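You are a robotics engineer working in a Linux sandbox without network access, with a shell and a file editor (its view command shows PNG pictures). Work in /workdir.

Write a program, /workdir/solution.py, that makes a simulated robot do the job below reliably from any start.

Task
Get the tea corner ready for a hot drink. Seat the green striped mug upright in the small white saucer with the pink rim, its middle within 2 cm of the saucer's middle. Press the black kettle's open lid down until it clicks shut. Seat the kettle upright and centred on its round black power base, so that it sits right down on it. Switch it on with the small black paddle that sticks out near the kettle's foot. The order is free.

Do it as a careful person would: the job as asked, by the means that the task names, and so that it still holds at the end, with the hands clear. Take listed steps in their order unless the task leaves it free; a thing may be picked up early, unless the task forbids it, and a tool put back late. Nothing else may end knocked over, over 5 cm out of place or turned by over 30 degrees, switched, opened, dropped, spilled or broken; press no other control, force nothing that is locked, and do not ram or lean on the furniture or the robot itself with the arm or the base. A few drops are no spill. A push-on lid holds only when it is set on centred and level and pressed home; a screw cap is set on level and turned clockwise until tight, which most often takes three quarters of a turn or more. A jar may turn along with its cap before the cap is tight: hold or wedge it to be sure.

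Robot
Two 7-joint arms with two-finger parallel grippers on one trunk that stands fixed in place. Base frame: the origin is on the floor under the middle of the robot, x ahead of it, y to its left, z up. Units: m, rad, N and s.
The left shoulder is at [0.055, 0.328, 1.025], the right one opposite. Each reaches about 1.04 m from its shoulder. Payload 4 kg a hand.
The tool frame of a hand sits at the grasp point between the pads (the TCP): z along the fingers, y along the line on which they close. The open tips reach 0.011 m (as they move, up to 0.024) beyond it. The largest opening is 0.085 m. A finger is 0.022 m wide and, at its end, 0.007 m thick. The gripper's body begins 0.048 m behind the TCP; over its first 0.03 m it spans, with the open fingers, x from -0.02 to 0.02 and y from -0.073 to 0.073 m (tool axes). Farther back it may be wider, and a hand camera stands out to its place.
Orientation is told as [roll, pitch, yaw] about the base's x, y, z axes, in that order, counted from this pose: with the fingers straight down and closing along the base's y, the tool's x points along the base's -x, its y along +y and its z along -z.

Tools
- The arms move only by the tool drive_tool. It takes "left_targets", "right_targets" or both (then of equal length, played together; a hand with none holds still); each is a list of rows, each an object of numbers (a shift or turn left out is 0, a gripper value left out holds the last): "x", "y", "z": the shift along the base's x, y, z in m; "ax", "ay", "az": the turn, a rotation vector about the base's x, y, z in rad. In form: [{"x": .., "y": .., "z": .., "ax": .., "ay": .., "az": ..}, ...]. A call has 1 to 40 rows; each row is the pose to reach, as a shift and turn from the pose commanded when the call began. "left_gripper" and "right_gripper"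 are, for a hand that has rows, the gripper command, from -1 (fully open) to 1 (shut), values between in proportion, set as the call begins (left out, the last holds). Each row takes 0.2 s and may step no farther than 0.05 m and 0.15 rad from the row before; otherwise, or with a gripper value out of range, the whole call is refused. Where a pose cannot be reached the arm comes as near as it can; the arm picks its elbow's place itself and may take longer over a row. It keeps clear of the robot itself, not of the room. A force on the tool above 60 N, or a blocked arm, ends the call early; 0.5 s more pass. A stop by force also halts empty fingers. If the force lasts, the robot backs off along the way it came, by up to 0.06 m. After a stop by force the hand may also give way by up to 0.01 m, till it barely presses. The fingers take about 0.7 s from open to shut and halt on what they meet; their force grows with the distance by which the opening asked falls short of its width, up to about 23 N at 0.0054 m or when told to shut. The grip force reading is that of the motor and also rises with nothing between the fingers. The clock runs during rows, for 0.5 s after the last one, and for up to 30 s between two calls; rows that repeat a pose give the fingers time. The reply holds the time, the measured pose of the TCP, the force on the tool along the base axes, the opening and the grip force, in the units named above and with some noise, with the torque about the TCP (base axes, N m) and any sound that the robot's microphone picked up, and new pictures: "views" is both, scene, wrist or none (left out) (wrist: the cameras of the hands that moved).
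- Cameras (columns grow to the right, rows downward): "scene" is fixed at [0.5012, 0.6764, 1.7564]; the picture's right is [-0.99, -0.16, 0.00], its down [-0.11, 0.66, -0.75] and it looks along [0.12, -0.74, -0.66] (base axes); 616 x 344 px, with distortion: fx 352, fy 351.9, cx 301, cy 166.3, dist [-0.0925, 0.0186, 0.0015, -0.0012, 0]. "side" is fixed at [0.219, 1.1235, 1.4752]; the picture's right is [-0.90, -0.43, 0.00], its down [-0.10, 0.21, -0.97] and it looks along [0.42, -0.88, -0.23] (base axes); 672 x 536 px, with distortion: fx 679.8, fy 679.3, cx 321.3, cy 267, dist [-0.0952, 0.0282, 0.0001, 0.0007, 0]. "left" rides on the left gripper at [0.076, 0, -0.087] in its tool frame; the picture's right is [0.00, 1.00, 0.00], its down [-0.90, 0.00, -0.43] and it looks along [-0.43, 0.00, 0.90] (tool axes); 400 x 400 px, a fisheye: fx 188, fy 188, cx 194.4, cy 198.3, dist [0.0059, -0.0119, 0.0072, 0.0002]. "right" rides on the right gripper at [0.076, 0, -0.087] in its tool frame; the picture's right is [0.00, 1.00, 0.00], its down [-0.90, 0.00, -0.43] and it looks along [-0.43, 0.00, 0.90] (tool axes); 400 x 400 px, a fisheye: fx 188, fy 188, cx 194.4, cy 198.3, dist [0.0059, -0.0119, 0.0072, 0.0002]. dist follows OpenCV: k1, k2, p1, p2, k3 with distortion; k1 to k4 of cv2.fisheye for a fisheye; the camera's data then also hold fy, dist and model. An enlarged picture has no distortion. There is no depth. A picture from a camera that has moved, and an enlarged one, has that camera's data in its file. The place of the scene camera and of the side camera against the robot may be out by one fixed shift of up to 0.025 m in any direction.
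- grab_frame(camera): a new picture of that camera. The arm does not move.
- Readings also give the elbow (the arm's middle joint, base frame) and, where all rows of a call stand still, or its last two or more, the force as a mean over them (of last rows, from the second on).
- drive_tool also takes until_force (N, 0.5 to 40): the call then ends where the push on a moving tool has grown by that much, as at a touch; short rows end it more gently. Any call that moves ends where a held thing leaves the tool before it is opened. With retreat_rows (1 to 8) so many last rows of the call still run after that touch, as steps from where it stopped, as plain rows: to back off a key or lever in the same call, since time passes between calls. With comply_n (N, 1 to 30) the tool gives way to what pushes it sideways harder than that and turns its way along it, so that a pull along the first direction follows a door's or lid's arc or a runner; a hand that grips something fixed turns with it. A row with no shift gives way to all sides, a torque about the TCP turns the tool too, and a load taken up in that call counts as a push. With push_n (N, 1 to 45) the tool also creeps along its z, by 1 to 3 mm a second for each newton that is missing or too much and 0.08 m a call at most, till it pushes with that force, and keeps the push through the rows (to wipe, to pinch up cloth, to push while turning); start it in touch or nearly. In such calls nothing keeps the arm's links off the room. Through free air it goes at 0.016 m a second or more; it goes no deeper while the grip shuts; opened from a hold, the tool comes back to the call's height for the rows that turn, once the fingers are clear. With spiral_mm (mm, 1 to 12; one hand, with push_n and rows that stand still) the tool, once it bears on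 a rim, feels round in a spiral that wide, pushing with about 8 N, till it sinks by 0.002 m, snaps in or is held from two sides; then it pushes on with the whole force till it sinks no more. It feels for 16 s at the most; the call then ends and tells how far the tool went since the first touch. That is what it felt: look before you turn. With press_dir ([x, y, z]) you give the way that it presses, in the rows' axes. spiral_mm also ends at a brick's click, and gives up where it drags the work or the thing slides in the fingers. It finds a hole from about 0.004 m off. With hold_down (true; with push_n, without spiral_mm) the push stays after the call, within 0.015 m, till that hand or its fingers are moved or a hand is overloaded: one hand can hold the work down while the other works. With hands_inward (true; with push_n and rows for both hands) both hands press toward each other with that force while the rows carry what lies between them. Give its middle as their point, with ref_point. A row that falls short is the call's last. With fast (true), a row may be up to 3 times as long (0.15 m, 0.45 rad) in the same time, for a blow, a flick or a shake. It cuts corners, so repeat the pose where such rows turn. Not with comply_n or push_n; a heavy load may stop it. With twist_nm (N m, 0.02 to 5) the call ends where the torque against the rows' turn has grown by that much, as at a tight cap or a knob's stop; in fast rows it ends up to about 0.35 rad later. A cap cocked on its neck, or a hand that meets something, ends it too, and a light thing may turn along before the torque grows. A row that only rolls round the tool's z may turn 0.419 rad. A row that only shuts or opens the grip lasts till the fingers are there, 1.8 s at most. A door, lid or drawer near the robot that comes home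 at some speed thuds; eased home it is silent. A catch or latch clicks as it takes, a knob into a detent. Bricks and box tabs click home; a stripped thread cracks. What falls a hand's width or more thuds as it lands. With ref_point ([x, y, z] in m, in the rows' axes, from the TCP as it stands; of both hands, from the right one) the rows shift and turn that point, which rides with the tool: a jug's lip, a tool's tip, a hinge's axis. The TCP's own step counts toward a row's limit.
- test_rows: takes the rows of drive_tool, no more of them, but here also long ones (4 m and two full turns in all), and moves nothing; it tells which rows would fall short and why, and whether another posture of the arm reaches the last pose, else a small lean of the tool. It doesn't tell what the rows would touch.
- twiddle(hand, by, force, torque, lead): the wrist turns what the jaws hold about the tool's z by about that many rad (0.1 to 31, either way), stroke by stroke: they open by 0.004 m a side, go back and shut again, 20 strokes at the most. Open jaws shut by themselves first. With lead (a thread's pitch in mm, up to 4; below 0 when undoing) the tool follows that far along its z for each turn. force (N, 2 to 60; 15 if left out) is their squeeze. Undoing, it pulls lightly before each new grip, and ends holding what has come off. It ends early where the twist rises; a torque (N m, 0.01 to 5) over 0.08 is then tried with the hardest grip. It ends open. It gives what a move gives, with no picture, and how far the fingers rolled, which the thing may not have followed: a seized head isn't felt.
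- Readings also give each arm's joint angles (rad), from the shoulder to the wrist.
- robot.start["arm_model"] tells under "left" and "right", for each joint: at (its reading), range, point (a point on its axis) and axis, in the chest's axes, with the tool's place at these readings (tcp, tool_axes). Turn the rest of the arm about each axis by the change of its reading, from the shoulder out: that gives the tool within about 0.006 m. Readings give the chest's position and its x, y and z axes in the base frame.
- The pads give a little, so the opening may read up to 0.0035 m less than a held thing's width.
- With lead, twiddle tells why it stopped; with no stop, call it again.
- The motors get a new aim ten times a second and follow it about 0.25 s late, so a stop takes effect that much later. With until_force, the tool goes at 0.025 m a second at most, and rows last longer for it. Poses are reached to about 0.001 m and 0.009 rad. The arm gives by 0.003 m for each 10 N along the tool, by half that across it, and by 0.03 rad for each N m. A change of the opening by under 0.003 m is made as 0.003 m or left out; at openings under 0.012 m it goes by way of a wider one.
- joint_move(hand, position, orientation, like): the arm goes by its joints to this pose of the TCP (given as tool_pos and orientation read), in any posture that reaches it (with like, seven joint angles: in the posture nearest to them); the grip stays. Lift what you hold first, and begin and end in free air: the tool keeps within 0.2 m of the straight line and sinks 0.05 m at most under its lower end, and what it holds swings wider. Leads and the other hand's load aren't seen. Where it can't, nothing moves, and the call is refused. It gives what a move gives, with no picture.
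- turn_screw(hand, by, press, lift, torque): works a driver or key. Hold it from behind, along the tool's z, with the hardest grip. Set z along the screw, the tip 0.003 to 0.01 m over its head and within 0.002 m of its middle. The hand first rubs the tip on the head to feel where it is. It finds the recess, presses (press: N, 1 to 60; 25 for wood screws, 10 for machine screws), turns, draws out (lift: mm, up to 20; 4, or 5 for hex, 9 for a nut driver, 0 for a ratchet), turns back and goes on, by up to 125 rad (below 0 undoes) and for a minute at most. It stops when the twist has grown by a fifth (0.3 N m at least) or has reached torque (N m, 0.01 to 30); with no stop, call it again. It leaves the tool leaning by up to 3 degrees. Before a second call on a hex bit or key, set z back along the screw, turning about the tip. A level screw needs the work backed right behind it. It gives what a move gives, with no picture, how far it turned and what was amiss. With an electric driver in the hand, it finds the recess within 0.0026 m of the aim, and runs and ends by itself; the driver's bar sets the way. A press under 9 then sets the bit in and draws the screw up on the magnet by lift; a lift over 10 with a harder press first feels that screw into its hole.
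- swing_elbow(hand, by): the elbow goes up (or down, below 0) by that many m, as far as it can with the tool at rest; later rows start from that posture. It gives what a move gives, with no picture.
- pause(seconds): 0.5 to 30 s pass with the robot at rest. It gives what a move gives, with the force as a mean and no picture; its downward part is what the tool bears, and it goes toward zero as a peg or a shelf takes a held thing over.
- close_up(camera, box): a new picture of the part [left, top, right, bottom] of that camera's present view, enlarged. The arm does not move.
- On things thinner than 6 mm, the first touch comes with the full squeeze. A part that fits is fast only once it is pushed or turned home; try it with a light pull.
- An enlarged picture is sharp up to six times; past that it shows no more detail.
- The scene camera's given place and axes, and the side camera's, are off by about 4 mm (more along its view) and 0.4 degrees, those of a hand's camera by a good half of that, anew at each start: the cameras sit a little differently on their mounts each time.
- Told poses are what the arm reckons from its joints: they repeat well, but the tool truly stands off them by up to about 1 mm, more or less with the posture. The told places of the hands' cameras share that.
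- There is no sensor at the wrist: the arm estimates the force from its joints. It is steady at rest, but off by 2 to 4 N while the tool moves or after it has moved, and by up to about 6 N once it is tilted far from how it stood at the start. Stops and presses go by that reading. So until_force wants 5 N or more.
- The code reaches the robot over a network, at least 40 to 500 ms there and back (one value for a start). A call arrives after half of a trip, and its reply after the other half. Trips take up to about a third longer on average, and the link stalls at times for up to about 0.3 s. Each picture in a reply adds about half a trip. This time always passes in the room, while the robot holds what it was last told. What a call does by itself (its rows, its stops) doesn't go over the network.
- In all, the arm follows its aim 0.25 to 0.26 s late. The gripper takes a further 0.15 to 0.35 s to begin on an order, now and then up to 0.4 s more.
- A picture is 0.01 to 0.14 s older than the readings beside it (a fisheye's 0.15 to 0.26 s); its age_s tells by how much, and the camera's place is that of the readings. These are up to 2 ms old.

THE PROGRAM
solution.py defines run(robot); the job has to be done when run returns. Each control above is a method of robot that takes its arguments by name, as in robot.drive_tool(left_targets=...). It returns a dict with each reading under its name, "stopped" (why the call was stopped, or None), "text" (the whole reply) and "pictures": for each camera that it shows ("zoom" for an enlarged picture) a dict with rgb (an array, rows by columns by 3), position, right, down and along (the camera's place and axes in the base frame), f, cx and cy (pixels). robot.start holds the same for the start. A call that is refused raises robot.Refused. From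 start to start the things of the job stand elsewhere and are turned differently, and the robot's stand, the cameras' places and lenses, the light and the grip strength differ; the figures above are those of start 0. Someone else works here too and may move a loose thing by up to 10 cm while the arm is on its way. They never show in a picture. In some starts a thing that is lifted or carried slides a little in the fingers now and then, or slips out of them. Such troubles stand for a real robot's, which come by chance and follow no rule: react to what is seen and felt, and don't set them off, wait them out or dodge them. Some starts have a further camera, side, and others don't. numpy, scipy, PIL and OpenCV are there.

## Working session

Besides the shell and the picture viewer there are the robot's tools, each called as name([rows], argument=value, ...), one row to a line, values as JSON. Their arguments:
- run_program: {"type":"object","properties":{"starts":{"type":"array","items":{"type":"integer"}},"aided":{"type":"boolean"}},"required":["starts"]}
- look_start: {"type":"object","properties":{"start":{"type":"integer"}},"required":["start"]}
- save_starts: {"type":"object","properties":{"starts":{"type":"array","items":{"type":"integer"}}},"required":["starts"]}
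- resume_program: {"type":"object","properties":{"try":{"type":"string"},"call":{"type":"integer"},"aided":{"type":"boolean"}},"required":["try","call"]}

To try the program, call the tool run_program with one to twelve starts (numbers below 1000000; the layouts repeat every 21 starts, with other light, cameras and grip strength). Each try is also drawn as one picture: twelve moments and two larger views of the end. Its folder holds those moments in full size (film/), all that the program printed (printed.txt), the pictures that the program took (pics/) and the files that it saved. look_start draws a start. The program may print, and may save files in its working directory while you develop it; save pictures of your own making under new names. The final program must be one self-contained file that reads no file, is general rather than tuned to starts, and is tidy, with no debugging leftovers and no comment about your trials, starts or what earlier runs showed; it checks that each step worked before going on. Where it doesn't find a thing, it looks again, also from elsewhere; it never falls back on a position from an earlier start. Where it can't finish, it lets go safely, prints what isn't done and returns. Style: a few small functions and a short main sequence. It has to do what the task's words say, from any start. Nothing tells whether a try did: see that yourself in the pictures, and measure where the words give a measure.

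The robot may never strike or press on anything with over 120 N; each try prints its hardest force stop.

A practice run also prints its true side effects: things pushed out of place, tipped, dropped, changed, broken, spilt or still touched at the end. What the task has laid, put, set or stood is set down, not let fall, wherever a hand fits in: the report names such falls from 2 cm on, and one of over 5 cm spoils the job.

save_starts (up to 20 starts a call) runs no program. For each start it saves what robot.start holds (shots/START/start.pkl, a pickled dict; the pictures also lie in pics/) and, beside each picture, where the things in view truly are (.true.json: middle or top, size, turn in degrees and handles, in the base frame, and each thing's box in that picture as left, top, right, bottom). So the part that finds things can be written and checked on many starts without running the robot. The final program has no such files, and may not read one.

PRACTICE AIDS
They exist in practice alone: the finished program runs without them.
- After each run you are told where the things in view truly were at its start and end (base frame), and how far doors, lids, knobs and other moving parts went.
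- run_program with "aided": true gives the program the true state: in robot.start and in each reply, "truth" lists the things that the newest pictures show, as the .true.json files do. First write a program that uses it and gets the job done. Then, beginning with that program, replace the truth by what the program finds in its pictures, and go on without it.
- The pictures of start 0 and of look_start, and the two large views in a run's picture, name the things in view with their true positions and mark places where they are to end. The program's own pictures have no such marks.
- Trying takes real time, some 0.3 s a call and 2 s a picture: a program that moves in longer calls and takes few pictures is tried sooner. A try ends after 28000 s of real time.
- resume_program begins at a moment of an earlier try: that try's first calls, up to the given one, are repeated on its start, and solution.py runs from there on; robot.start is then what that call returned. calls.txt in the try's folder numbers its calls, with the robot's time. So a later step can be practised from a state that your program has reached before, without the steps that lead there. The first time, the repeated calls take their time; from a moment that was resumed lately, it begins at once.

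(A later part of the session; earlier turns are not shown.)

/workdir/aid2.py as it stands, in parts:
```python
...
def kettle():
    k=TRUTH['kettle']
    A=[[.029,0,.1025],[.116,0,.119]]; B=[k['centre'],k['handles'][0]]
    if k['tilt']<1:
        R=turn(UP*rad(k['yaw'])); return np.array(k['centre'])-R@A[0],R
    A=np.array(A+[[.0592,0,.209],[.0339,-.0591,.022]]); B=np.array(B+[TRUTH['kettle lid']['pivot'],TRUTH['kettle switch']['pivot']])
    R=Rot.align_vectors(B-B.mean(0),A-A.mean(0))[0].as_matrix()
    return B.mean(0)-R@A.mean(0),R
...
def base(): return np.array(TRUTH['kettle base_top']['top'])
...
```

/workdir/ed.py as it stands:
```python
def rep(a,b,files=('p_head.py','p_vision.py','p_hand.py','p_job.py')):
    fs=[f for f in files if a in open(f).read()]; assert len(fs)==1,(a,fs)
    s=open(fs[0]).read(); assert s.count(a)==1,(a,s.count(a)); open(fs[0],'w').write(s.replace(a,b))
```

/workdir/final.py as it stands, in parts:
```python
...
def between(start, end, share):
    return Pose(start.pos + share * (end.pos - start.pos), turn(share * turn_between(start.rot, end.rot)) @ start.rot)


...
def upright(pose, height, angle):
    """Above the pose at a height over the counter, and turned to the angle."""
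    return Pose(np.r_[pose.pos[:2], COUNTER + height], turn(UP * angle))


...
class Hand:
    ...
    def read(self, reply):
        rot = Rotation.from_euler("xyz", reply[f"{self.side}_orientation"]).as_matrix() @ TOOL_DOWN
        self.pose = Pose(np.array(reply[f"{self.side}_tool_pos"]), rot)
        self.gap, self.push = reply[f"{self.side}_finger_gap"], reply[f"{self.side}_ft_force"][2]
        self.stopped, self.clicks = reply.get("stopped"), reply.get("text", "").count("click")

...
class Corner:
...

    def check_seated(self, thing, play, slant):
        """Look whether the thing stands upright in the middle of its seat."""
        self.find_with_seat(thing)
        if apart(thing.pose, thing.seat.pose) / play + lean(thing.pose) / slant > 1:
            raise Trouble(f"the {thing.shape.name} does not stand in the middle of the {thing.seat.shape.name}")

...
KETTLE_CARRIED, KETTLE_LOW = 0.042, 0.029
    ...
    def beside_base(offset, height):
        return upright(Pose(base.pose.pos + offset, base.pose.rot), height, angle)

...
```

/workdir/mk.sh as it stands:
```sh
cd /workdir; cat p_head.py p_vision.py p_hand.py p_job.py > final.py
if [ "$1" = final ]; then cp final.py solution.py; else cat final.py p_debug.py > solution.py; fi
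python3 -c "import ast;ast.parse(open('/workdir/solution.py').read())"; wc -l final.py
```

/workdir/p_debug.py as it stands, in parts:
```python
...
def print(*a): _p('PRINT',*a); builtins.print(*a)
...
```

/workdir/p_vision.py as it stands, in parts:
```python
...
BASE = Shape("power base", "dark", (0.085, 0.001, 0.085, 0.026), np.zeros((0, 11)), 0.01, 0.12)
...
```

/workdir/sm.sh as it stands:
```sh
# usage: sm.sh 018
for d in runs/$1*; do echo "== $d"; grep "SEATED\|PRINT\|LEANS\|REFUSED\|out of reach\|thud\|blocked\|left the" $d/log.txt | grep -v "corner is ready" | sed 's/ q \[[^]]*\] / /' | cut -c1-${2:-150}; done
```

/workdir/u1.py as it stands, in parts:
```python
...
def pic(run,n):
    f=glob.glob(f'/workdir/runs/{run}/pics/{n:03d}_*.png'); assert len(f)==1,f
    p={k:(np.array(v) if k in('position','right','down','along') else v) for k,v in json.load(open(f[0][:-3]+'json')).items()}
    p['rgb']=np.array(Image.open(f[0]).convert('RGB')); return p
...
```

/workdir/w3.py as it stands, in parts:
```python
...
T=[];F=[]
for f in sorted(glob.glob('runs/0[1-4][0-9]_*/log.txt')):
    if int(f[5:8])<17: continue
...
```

```bash
cd /workdir && cat > w7.py <<'E'
from e2 import *
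for run in sys.argv[1:]:
  for d in sorted(glob.glob(f'runs/{run}')):
    print('==',d); L=open(d+'/log.txt').read().split('\n')
    for i,l in enumerate(L):
        if 'SEATED kettle' in l:
            j=max(k for k in range(i) if 'V held' in L[k])
            for m in L[j:i+1]:
                if 'wide' in m or 'let_go' in m: continue
                print('  ',m.split(' q [')[0].replace('check_seated','cs')[:150].replace(" BASE {'top':",' B'))
E
python3 w7.py 048_start289 048_start310 048_start226 048_start184
```

```text
== runs/048_start289
   156   V held #100 kettle [ 0.807 -0.26   0.974] yaw -131 lean 1.2 M0.49 0.67z 0.18 ERR [-0.  7.  3.] [ 1. -0.  1.] B [0.803, -0.258, 0.962]
   156   V spot near #101 power base [ 0.803 -0.256  0.945] yaw 117 lean 0.0 M0.74 0.74z ERR [0. 2. 0.]
   160 #102 r d carry [ 0.73  -0.344  1.12 ] F [  2.  -3. -16.] gap 0.0393
   163 #103 r d seat_kettle [ 0.729 -0.346  1.109] F [  2.  -4. -10.] gap 0.0393
   168   V cs/cs/find near #107 kettle [ 0.807 -0.262  0.961] yaw -132 lean 0.0 M0.71 0.78z 0.66 ERR [ 0.  4. -1.] [1. 1. 0.]
   168   V cs/cs near #109 power base [ 0.803 -0.256  0.945] yaw -2 lean 0.0 M0.61 0.78z 0.32z ERR [-1.  2.  0.]
   168   SEATED kettle off 6.5 lean 0.0 TRUE off 8.1 z 16.7 lean 0.9
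== runs/048_start310
   152   V held #106 kettle [ 0.808 -0.26   0.974] yaw -132 lean 0.6 M0.49 0.67z 0.21 ERR [1. 2. 4.] [-0. -1.  0.] B [0.804, -0.257, 0.962], '
   152   V spot near #107 power base [ 0.806 -0.258  0.945] yaw 94 lean 0.0 M0.65 0.65z ERR [ 2. -1.  0.]
   155 #108 r d carry [ 0.728 -0.346  1.106] F [ -0.  -1. -11.] gap 0.0408
   158 #109 r d seat_kettle [ 0.727 -0.348  1.096] F [-2.  1. -4.] gap 0.0408
   163   V cs/cs/find near #113 kettle [ 0.809 -0.26   0.961] yaw -131 lean 0.0 M0.65 0.77z 0.52 ERR [4. 2. 0.] [ 0.  0. -0.]
   163   V cs/cs near #115 power base [ 0.806 -0.255  0.945] yaw -92 lean 0.0 M0.67 0.71z 0.65z ERR [1. 1. 0.]
   163   SEATED kettle off 3.8 lean 0.0 TRUE off 6.1 z 16.0 lean 0.0
== runs/048_start226
   143   V held #94 kettle [ 0.805 -0.257  0.975] yaw -131 lean 0.7 M0.50 0.67z 0.21 ERR [-0.  8.  3.] [ 3. -0.  1.] B [0.804, -0.257, 0.962],
   143   V spot near #95 power base [ 0.804 -0.255  0.945] yaw 136 lean 0.0 M0.72 0.72z ERR [-0.  2.  0.]
   146 #96 r d carry [ 0.73  -0.342  1.107] F [  3.  -1. -16.] gap 0.0365
   149 #97 r d seat_kettle [ 0.729 -0.346  1.094] F [  3.  -1. -13.] gap 0.0355
   154   V cs/cs/find near #101 kettle [ 0.809 -0.265  0.961] yaw -134 lean 0.0 M0.73 0.79z 0.68 ERR [ 3. -4. -1.] [ 0.  0. -1.]
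   154   V cs/cs near #103 power base [ 0.803 -0.256  0.945] yaw 139 lean 0.0 M0.57 0.72z 0.32z ERR [-1.  0.  0.]
   154   V cs/cs near #107 power base [ 0.802 -0.255  0.945] yaw -175 lean 0.0 M0.57 0.72z 0.32z ERR [-2.  1.  0.]
   154   SEATED kettle off 11.7 lean 0.0 TRUE off 6.1 z 17.0 lean 0.0
   259   V held #185 kettle [ 0.81  -0.256  0.972] yaw -132 lean 0.9 M0.52 0.75z 0.18 ERR [1. 2. 0.] [ 2.  1. -1.] B [0.809, -0.254, 0.962], '
   259   V spot near #186 power base [ 0.808 -0.252  0.945] yaw -66 lean 0.0 M0.71 0.71z ERR [-1.  2.  0.]
   262 #187 r d carry [ 0.736 -0.341  1.1  ] F [  2.  -1. -15.] gap 0.0378
   266 #188 r d seat_kettle [ 0.737 -0.343  1.087] F [  4.  -1. -11.] gap 0.0368
   271   V cs/cs/find near #192 kettle [ 0.812 -0.258  0.961] yaw -132 lean 0.0 M0.75 0.80z 0.70 ERR [ 3. -3.  0.] [ 0.  0. -0.]
   271   V cs/cs near #194 power base [ 0.808 -0.253  0.945] yaw 31 lean 0.0 M0.56 0.72z 0.36z ERR [-1.  1.  0.]
   271   V cs/cs near #198 power base [ 0.808 -0.253  0.945] yaw 82 lean 0.0 M0.56 0.72z 0.37z ERR [-1.  1.  0.]
   271   SEATED kettle off 7.3 lean 0.0 TRUE off 1.5 z 16.0 lean 0.0
== runs/048_start184
   171   V held #94 kettle [ 0.806 -0.256  0.975] yaw -132 lean 1.0 M0.47 0.64z 0.23 ERR [1. 6. 4.] [ 2. -1.  1.] B [0.805, -0.255, 0.962], 'y
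   171   V spot near #95 power base [ 0.805 -0.253  0.945] yaw 120 lean 0.0 M0.77 0.77z ERR [-0.  2.  0.]
   175 #96 r d carry [ 0.728 -0.339  1.102] F [  3.  -0. -14.] gap 0.0432
   179 #97 r d seat_kettle [ 0.728 -0.341  1.088] F [ 2. -0. -6.] gap 0.0422
   185   V cs/cs/find near #101 kettle [ 0.812 -0.26   0.961] yaw -134 lean 0.0 M0.68 0.75z 0.62 ERR [ 4. -2.  0.] [ 0.  0. -1.]
   185   V cs/cs near #103 power base [ 0.805 -0.253  0.945] yaw 115 lean 0.0 M0.58 0.72z 0.44z ERR [0. 2. 0.]
   185   V cs/cs near #107 power base [ 0.806 -0.253  0.945] yaw -39 lean 0.0 M0.57 0.72z 0.41z ERR [1. 2. 0.]
   185   SEATED kettle off 10.3 lean 0.0 TRUE off 4.7 z 16.0 lean 0.0
   315   V held #185 kettle [ 0.811 -0.255  0.974] yaw -131 lean 0.6 M0.51 0.70z 0.22 ERR [1. 6. 3.] [ 2. -0.  0.] B [0.81, -0.255, 0.962], 'y
   315   V spot near #186 power base [ 0.81  -0.253  0.945] yaw -86 lean 0.0 M0.71 0.71z ERR [0. 2. 0.]
   319 #187 r d carry [ 0.733 -0.339  1.101] F [  2.  -1. -13.] gap 0.0428
   323 #188 r d seat_kettle [ 0.734 -0.341  1.087] F [ 2. -1. -7.] gap 0.0422
   329   V cs/cs/find near #192 kettle [ 0.814 -0.257  0.961] yaw -132 lean 0.0 M0.72 0.78z 0.67 ERR [ 3. -1.  0.] [ 0.  0. -1.]
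   329   V cs/cs near #194 power base [ 0.81  -0.253  0.945] yaw -168 lean 0.0 M0.59 0.73z 0.43z ERR [0. 2. 0.]
   329   V cs/cs near #198 power base [ 0.81  -0.253  0.945] yaw 75 lean 0.0 M0.59 0.73z 0.43z ERR [0. 2. 0.]
   329   SEATED kettle off 5.4 lean 0.0 TRUE off 1.5 z 16.0 lean 0.0
```

```bash
cd /workdir && cat > w8.py <<'E'
from ed import rep
rep('''    """If the cord rises taut over the base: places beside the base by which the kettle's foot nudges it off."""
''','''    """If the cord rises taut over the base: places beside the base by which the kettle's foot nudges it off.

    The last of them lies a little past the middle, since the cord pushes back.
    """
''')
rep("(0.005, 0), (0, 0))]","(0.005, 0), (-0.007, -0.003))]")
rep('''    entry = beside_base(corner.detour[0] if corner.detour else 0, KETTLE_CARRIED)
''','''    offsets = corner.detour or [0]
    entry = beside_base(offsets[0], KETTLE_CARRIED)
''')
rep("between(kettle.pose, upright(base.pose, KETTLE_LOW, angle), 0.5))","between(kettle.pose, beside_base(offsets[-1], KETTLE_LOW), 0.5))")
E
python3 w8.py && sh mk.sh && awk 'length>120' final.py; sed -n '/^def detour_for_cord/,/^# -.*handling the mug/p' p_job.py
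```

```text
813 final.py
def detour_for_cord(corner):
    """If the cord rises taut over the base: places beside the base by which the kettle's foot nudges it off.

    The last of them lies a little past the middle, since the cord pushes back.
    """
    views = [hand.look(TAUT_CORD, None, None) for hand in corner.hands]
    cord = fit(TAUT_CORD, views, upright(corner.base.pose, 0, 0), [0.04, 0.04, 0.02, 0, 0.1, np.pi / 2],
               TAUT_CORD.middle * UP, 20000)
    if match(TAUT_CORD, views, cord) < 0.42:
        return []
    to_socket, to_robot = level(yaw(cord)), level(yaw(cord) + np.sign(yaw(cord)) * np.pi / 2)
    return [along * to_socket + across * to_robot
            for along, across in ((0.03, 0.11), (0.03, 0.06), (0.03, 0.02), (0.005, 0), (-0.007, -0.003))]


def bring_over_base(corner, hand, angle):
    """Carry the kettle till it hangs just over the base, with the other hand looking on from the side.

    Near the base it goes in short stretches, so that a kettle that slides down can't push the base far.
    """
    def beside_base(offset, height):
        return upright(Pose(base.pose.pos + offset, base.pose.rot), height, angle)

    kettle, base = corner.kettle, corner.base
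    offsets = corner.detour or [0]
    entry = beside_base(offsets[0], KETTLE_CARRIED)
    for to_go in np.linspace(0.175, 0, 6):
        see_held_kettle(corner, hand)
        carry(hand, kettle, short_of(kettle.pose, entry, to_go))
    corner.left.travel(Pose(base.pose.pos + 0.3 * level(rad(110)) + 0.22 * UP, facing(rad(-70), rad(18))))
    for offset in corner.detour:
        see_held_kettle(corner, hand)
        corner.spot(base, SEEN)
        carry(hand, kettle, beside_base(offset, KETTLE_LOW + 0.002))
    for slack in np.geomspace(0.003, 0.02, 7):
        see_held_kettle(corner, hand)
        if not corner.spot(base):
            carry(hand, kettle, upright(kettle.pose, 0.11, angle))
        elif apart(kettle.pose, base.pose) > 0.02 or lean(kettle.pose) > rad(6):
            carry(hand, kettle, upright(base.pose, KETTLE_CARRIED, angle))
        elif apart(kettle.pose, base.pose) > slack or kettle.pose.pos[2] > COUNTER + KETTLE_LOW + 0.007:
            carry(hand, kettle, upright(base.pose, KETTLE_LOW, angle))
        else:
            carry(hand, kettle, between(kettle.pose, beside_base(offsets[-1], KETTLE_LOW), 0.5))
            return
    raise Trouble("the kettle could not be centred over the base")


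# ---------------------------------------------------------------- handling the mug
```

run_program(starts=[163,184,226,289,310], aided=true)

```text
start 163: the program ran to its end; ended at 303 s after 200 calls; force stops 0; side effects: none; picture: runs/049_start163/film.png
truly, at the start (base frame, m): green mug middle [0.794, 0.398, 0.993], turned 180.0 degrees; rose saucer middle [0.857, 0.19, 0.955], turned 30.0 degrees; kettle lid middle [0.624, -0.019, 1.209], turned to 81.9 degrees (shut 0.0, open 82.0); kettle middle [0.641, -0.004, 1.047], turned -139.0 degrees; kettle base top [0.776, -0.26, 0.962], turned 12.0 degrees; kettle switch middle [0.562, 0.051, 0.967], turned to -0.0 degrees (shut 0.0, open 14.0); kettle base middle [0.776, -0.26, 0.956], turned 82.0 degrees
truly, at the end (base frame, m): green mug middle [0.842, 0.201, 1.0], turned 145.0 degrees; rose saucer middle [0.857, 0.19, 0.955], turned 30.0 degrees; kettle lid middle [0.808, -0.259, 1.17], turned to -0.0 degrees (shut 0.0, open 82.0); kettle middle [0.79, -0.277, 1.063], turned -133.0 degrees; kettle base top [0.807, -0.254, 0.962], turned -11.0 degrees; kettle switch middle [0.706, -0.232, 0.974], turned to 14.0 degrees (shut 0.0, open 14.0)
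truly, parts that move: kettle lid turns from 0 (shut) to 82 (open) degrees: 81.9 at the start, -0 to 81.9 on the way, -0 at the end; kettle switch turns from 0 (shut) to 14 (open) degrees: -0 at the start, -0 to 14 on the way, 14 at the end; pull-out table slides from 0 (shut) to 340 (open) mm: 0 at the start, 0 to 0 on the way, 0 at the end; odds drawer slides from 0 (shut) to 350 (open) mm: 0 at the start, 0 to 0 on the way, 0 at the end; egg cup drawer slides from 0 (shut) to 350 (open) mm: 0 at the start, 0 to 0 on the way, 0 at the end; tea box lid turns from 0 (shut) to 92 (open) degrees: -0 at the start, -0 to -0 on the way, -0 at the end; bread bin lid turns from 0 (shut) to 78 (open) degrees: -0 at the start, -0 to -0 on the way, -0 at the end; cutlery drawer slides from 0 (shut) to 350 (open) mm: 0 at the start, 0 to 0 on the way, 0 at the end
The tea corner is ready.

start 184: the program ran to its end; ended at 331 s after 182 calls; force stops 0; side effects: none; picture: runs/049_start184/film.png
truly, at the start (base frame, m): green mug middle [0.794, 0.398, 0.993], turned 180.0 degrees; rose saucer middle [0.857, 0.19, 0.955], turned 30.0 degrees; kettle lid middle [0.624, -0.019, 1.209], turned to 81.9 degrees (shut 0.0, open 82.0); kettle middle [0.641, -0.004, 1.047], turned -139.0 degrees; kettle base top [0.776, -0.26, 0.962], turned 12.0 degrees; kettle switch middle [0.562, 0.051, 0.967], turned to -0.0 degrees (shut 0.0, open 14.0); kettle base middle [0.776, -0.26, 0.956], turned 82.0 degrees
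truly, at the end (base frame, m): green mug middle [0.842, 0.201, 1.0], turned 144.0 degrees; rose saucer middle [0.857, 0.191, 0.955], turned 31.0 degrees; kettle lid middle [0.807, -0.26, 1.17], turned to -0.0 degrees (shut 0.0, open 82.0); kettle middle [0.789, -0.277, 1.063], turned -135.0 degrees; kettle base top [0.806, -0.255, 0.962], turned -10.0 degrees; kettle switch middle [0.706, -0.23, 0.974], turned to 14.0 degrees (shut 0.0, open 14.0)
truly, parts that move: kettle lid turns from 0 (shut) to 82 (open) degrees: 81.9 at the start, -0 to 81.9 on the way, -0 at the end; kettle switch turns from 0 (shut) to 14 (open) degrees: -0 at the start, -0 to 14 on the way, 14 at the end; pull-out table slides from 0 (shut) to 340 (open) mm: 0 at the start, 0 to 0 on the way, 0 at the end; odds drawer slides from 0 (shut) to 350 (open) mm: 0 at the start, 0 to 0 on the way, 0 at the end; egg cup drawer slides from 0 (shut) to 350 (open) mm: 0 at the start, 0 to 0 on the way, 0 at the end; tea box lid turns from 0 (shut) to 92 (open) degrees: -0 at the start, -0 to -0 on the way, -0 at the end; bread bin lid turns from 0 (shut) to 78 (open) degrees: -0 at the start, -0 to -0 on the way, -0 at the end; cutlery drawer slides from 0 (shut) to 350 (open) mm: 0 at the start, 0 to 0 on the way, 0 at the end
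The tea corner is ready.

start 226: the program ran to its end; ended at 272 s after 179 calls; force stops 0; side effects: none; picture: runs/049_start226/film.png
truly, at the start (base frame, m): green mug middle [0.794, 0.398, 0.993], turned 180.0 degrees; rose saucer middle [0.857, 0.19, 0.955], turned 30.0 degrees; kettle lid middle [0.624, -0.019, 1.209], turned to 81.9 degrees (shut 0.0, open 82.0); kettle middle [0.641, -0.004, 1.047], turned -139.0 degrees; kettle base top [0.776, -0.26, 0.962], turned 12.0 degrees; kettle switch middle [0.562, 0.051, 0.967], turned to -0.0 degrees (shut 0.0, open 14.0); kettle base middle [0.776, -0.26, 0.956], turned 82.0 degrees
truly, at the end (base frame, m): green mug middle [0.842, 0.201, 1.0], turned 146.0 degrees; rose saucer middle [0.857, 0.19, 0.955], turned 30.0 degrees; kettle lid middle [0.804, -0.263, 1.17], turned to -0.0 degrees (shut 0.0, open 82.0); kettle middle [0.785, -0.28, 1.063], turned -136.0 degrees; kettle base top [0.805, -0.256, 0.962], turned -9.0 degrees; kettle switch middle [0.704, -0.232, 0.974], turned to 14.0 degrees (shut 0.0, open 14.0)
truly, parts that move: kettle lid turns from 0 (shut) to 82 (open) degrees: 81.9 at the start, -0 to 81.9 on the way, -0 at the end; kettle switch turns from 0 (shut) to 14 (open) degrees: -0 at the start, -0 to 14 on the way, 14 at the end; pull-out table slides from 0 (shut) to 340 (open) mm: 0 at the start, 0 to 0 on the way, 0 at the end; strip lamp switch turns from 0 (shut) to 18 (open) degrees: 0 at the start, 0 to 0 on the way, 0 at the end; odds drawer slides from 0 (shut) to 350 (open) mm: 0 at the start, 0 to 0 on the way, 0 at the end; egg cup drawer slides from 0 (shut) to 350 (open) mm: 0 at the start, 0 to 0 on the way, 0 at the end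; tea box lid turns from 0 (shut) to 92 (open) degrees: -0 at the start, -0 to -0 on the way, -0 at the end; bread bin lid turns from 0 (shut) to 78 (open) degrees: -0 at the start, -0 to -0 on the way, -0 at the end
The tea corner is ready.

start 289: the program ran to its end; ended at 306 s after 188 calls; force stops 0; side effects: none; picture: runs/049_start289/film.png
truly, at the start (base frame, m): green mug middle [0.794, 0.398, 0.993], turned 180.0 degrees; rose saucer middle [0.857, 0.19, 0.955], turned 30.0 degrees; kettle lid middle [0.624, -0.019, 1.209], turned to 81.9 degrees (shut 0.0, open 82.0); kettle middle [0.641, -0.004, 1.047], turned -139.0 degrees; kettle base top [0.776, -0.26, 0.962], turned 12.0 degrees; kettle switch middle [0.562, 0.051, 0.967], turned to -0.0 degrees (shut 0.0, open 14.0); kettle base middle [0.776, -0.26, 0.956], turned 82.0 degrees
truly, at the end (base frame, m): green mug middle [0.841, 0.201, 1.0], turned 145.0 degrees; rose saucer middle [0.857, 0.19, 0.955], turned 30.0 degrees; kettle lid middle [0.804, -0.26, 1.17], turned to -0.0 degrees (shut 0.0, open 82.0); kettle middle [0.787, -0.278, 1.063], turned -134.0 degrees; kettle base top [0.807, -0.254, 0.962], turned -11.0 degrees; kettle switch middle [0.703, -0.231, 0.974], turned to 14.0 degrees (shut 0.0, open 14.0)
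truly, parts that move: kettle lid turns from 0 (shut) to 82 (open) degrees: 81.9 at the start, -0 to 81.9 on the way, -0 at the end; kettle switch turns from 0 (shut) to 14 (open) degrees: -0 at the start, -0 to 14 on the way, 14 at the end; pull-out table slides from 0 (shut) to 340 (open) mm: 0 at the start, 0 to 0 on the way, 0 at the end; odds drawer slides from 0 (shut) to 350 (open) mm: 0 at the start, 0 to 0 on the way, 0 at the end; egg cup drawer slides from 0 (shut) to 350 (open) mm: 0 at the start, 0 to 0 on the way, 0 at the end; tea box lid turns from 0 (shut) to 92 (open) degrees: -0 at the start, -0 to -0 on the way, -0 at the end; bread bin lid turns from 0 (shut) to 78 (open) degrees: -0 at the start, -0 to -0 on the way, -0 at the end; cutlery drawer slides from 0 (shut) to 350 (open) mm: 0 at the start, 0 to 0 on the way, 0 at the end
The tea corner is ready.

start 310: the program ran to its end; ended at 284 s after 190 calls; force stops 0; side effects: none; picture: runs/049_start310/film.png
truly, at the start (base frame, m): green mug middle [0.794, 0.398, 0.993], turned 180.0 degrees; rose saucer middle [0.857, 0.19, 0.955], turned 30.0 degrees; kettle lid middle [0.624, -0.019, 1.209], turned to 81.9 degrees (shut 0.0, open 82.0); kettle middle [0.641, -0.004, 1.047], turned -139.0 degrees; kettle base top [0.776, -0.26, 0.962], turned 12.0 degrees; kettle switch middle [0.562, 0.051, 0.967], turned to -0.0 degrees (shut 0.0, open 14.0); kettle base middle [0.776, -0.26, 0.956], turned 82.0 degrees
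truly, at the end (base frame, m): green mug middle [0.841, 0.201, 1.0], turned 144.0 degrees; rose saucer middle [0.857, 0.191, 0.955], turned 31.0 degrees; kettle lid middle [0.805, -0.263, 1.17], turned to -0.0 degrees (shut 0.0, open 82.0); kettle middle [0.788, -0.281, 1.063], turned -133.0 degrees; kettle base top [0.805, -0.255, 0.962], turned -9.0 degrees; kettle switch middle [0.704, -0.236, 0.974], turned to 14.0 degrees (shut 0.0, open 14.0)
truly, parts that move: kettle lid turns from 0 (shut) to 82 (open) degrees: 81.9 at the start, -0 to 81.9 on the way, -0 at the end; kettle switch turns from 0 (shut) to 14 (open) degrees: -0 at the start, -0 to 14 on the way, 14 at the end; pull-out table slides from 0 (shut) to 340 (open) mm: 0 at the start, 0 to 0 on the way, 0 at the end; odds drawer slides from 0 (shut) to 350 (open) mm: 0 at the start, 0 to 0 on the way, 0 at the end; egg cup drawer slides from 0 (shut) to 350 (open) mm: 0 at the start, 0 to 0 on the way, 0 at the end; tea box lid turns from 0 (shut) to 92 (open) degrees: -0 at the start, -0 to -0 on the way, -0 at the end; bread bin lid turns from 0 (shut) to 78 (open) degrees: -0 at the start, -0 to -0 on the way, -0 at the end; cutlery drawer slides from 0 (shut) to 350 (open) mm: 0 at the start, 0 to 0 on the way, 0 at the end
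The tea corner is ready.
```

```bash
cd /workdir && sh sm.sh 049; sh mk.sh final
```

```text
== runs/049_start163
164   SEATED kettle off 6.4 lean 0.0 TRUE off 3.3 z 16.0 lean 0.0
254   SEATED mug off 2.1 lean 0.0 TRUE off 1.9 z 7.0 lean 0.0
299 REFUSED joint_move  it found no way there; nothing moved
== runs/049_start184
184   SEATED kettle off 8.0 lean 0.0 TRUE off 3.8 z 16.0 lean 0.0
272   SEATED mug off 1.4 lean 0.0 TRUE off 2.6 z 7.0 lean 0.0
== runs/049_start226
150   SEATED kettle off 8.9 lean 0.0 TRUE off 3.9 z 16.0 lean 0.0
221   SEATED mug off 1.1 lean 0.0 TRUE off 2.0 z 7.0 lean 0.0
== runs/049_start289
173   SEATED kettle off 1.6 lean 0.0 TRUE off 2.3 z 16.0 lean 0.0
251   SEATED mug off 1.0 lean 0.0 TRUE off 1.1 z 7.0 lean 0.0
== runs/049_start310
160   SEATED kettle off 4.9 lean 0.0 TRUE off 5.5 z 17.0 lean 0.0
234   SEATED mug off 1.2 lean 0.0 TRUE off 2.1 z 7.0 lean 0.0
813 final.py
```

```bash
cd /workdir && mkdir -p old10 && cp p_*.py solution.py old10/ && cmp solution.py final.py && grep -c "_LOG\|open(" solution.py; ls runs | sed 's/.*start//' | sort -n | uniq | tail -22 | tr '\n' ' '
```

```text
0
157 158 159 160 161 162 163 164 165 166 167 168 169 170 171 184 205 226 247 268 289 310 
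```

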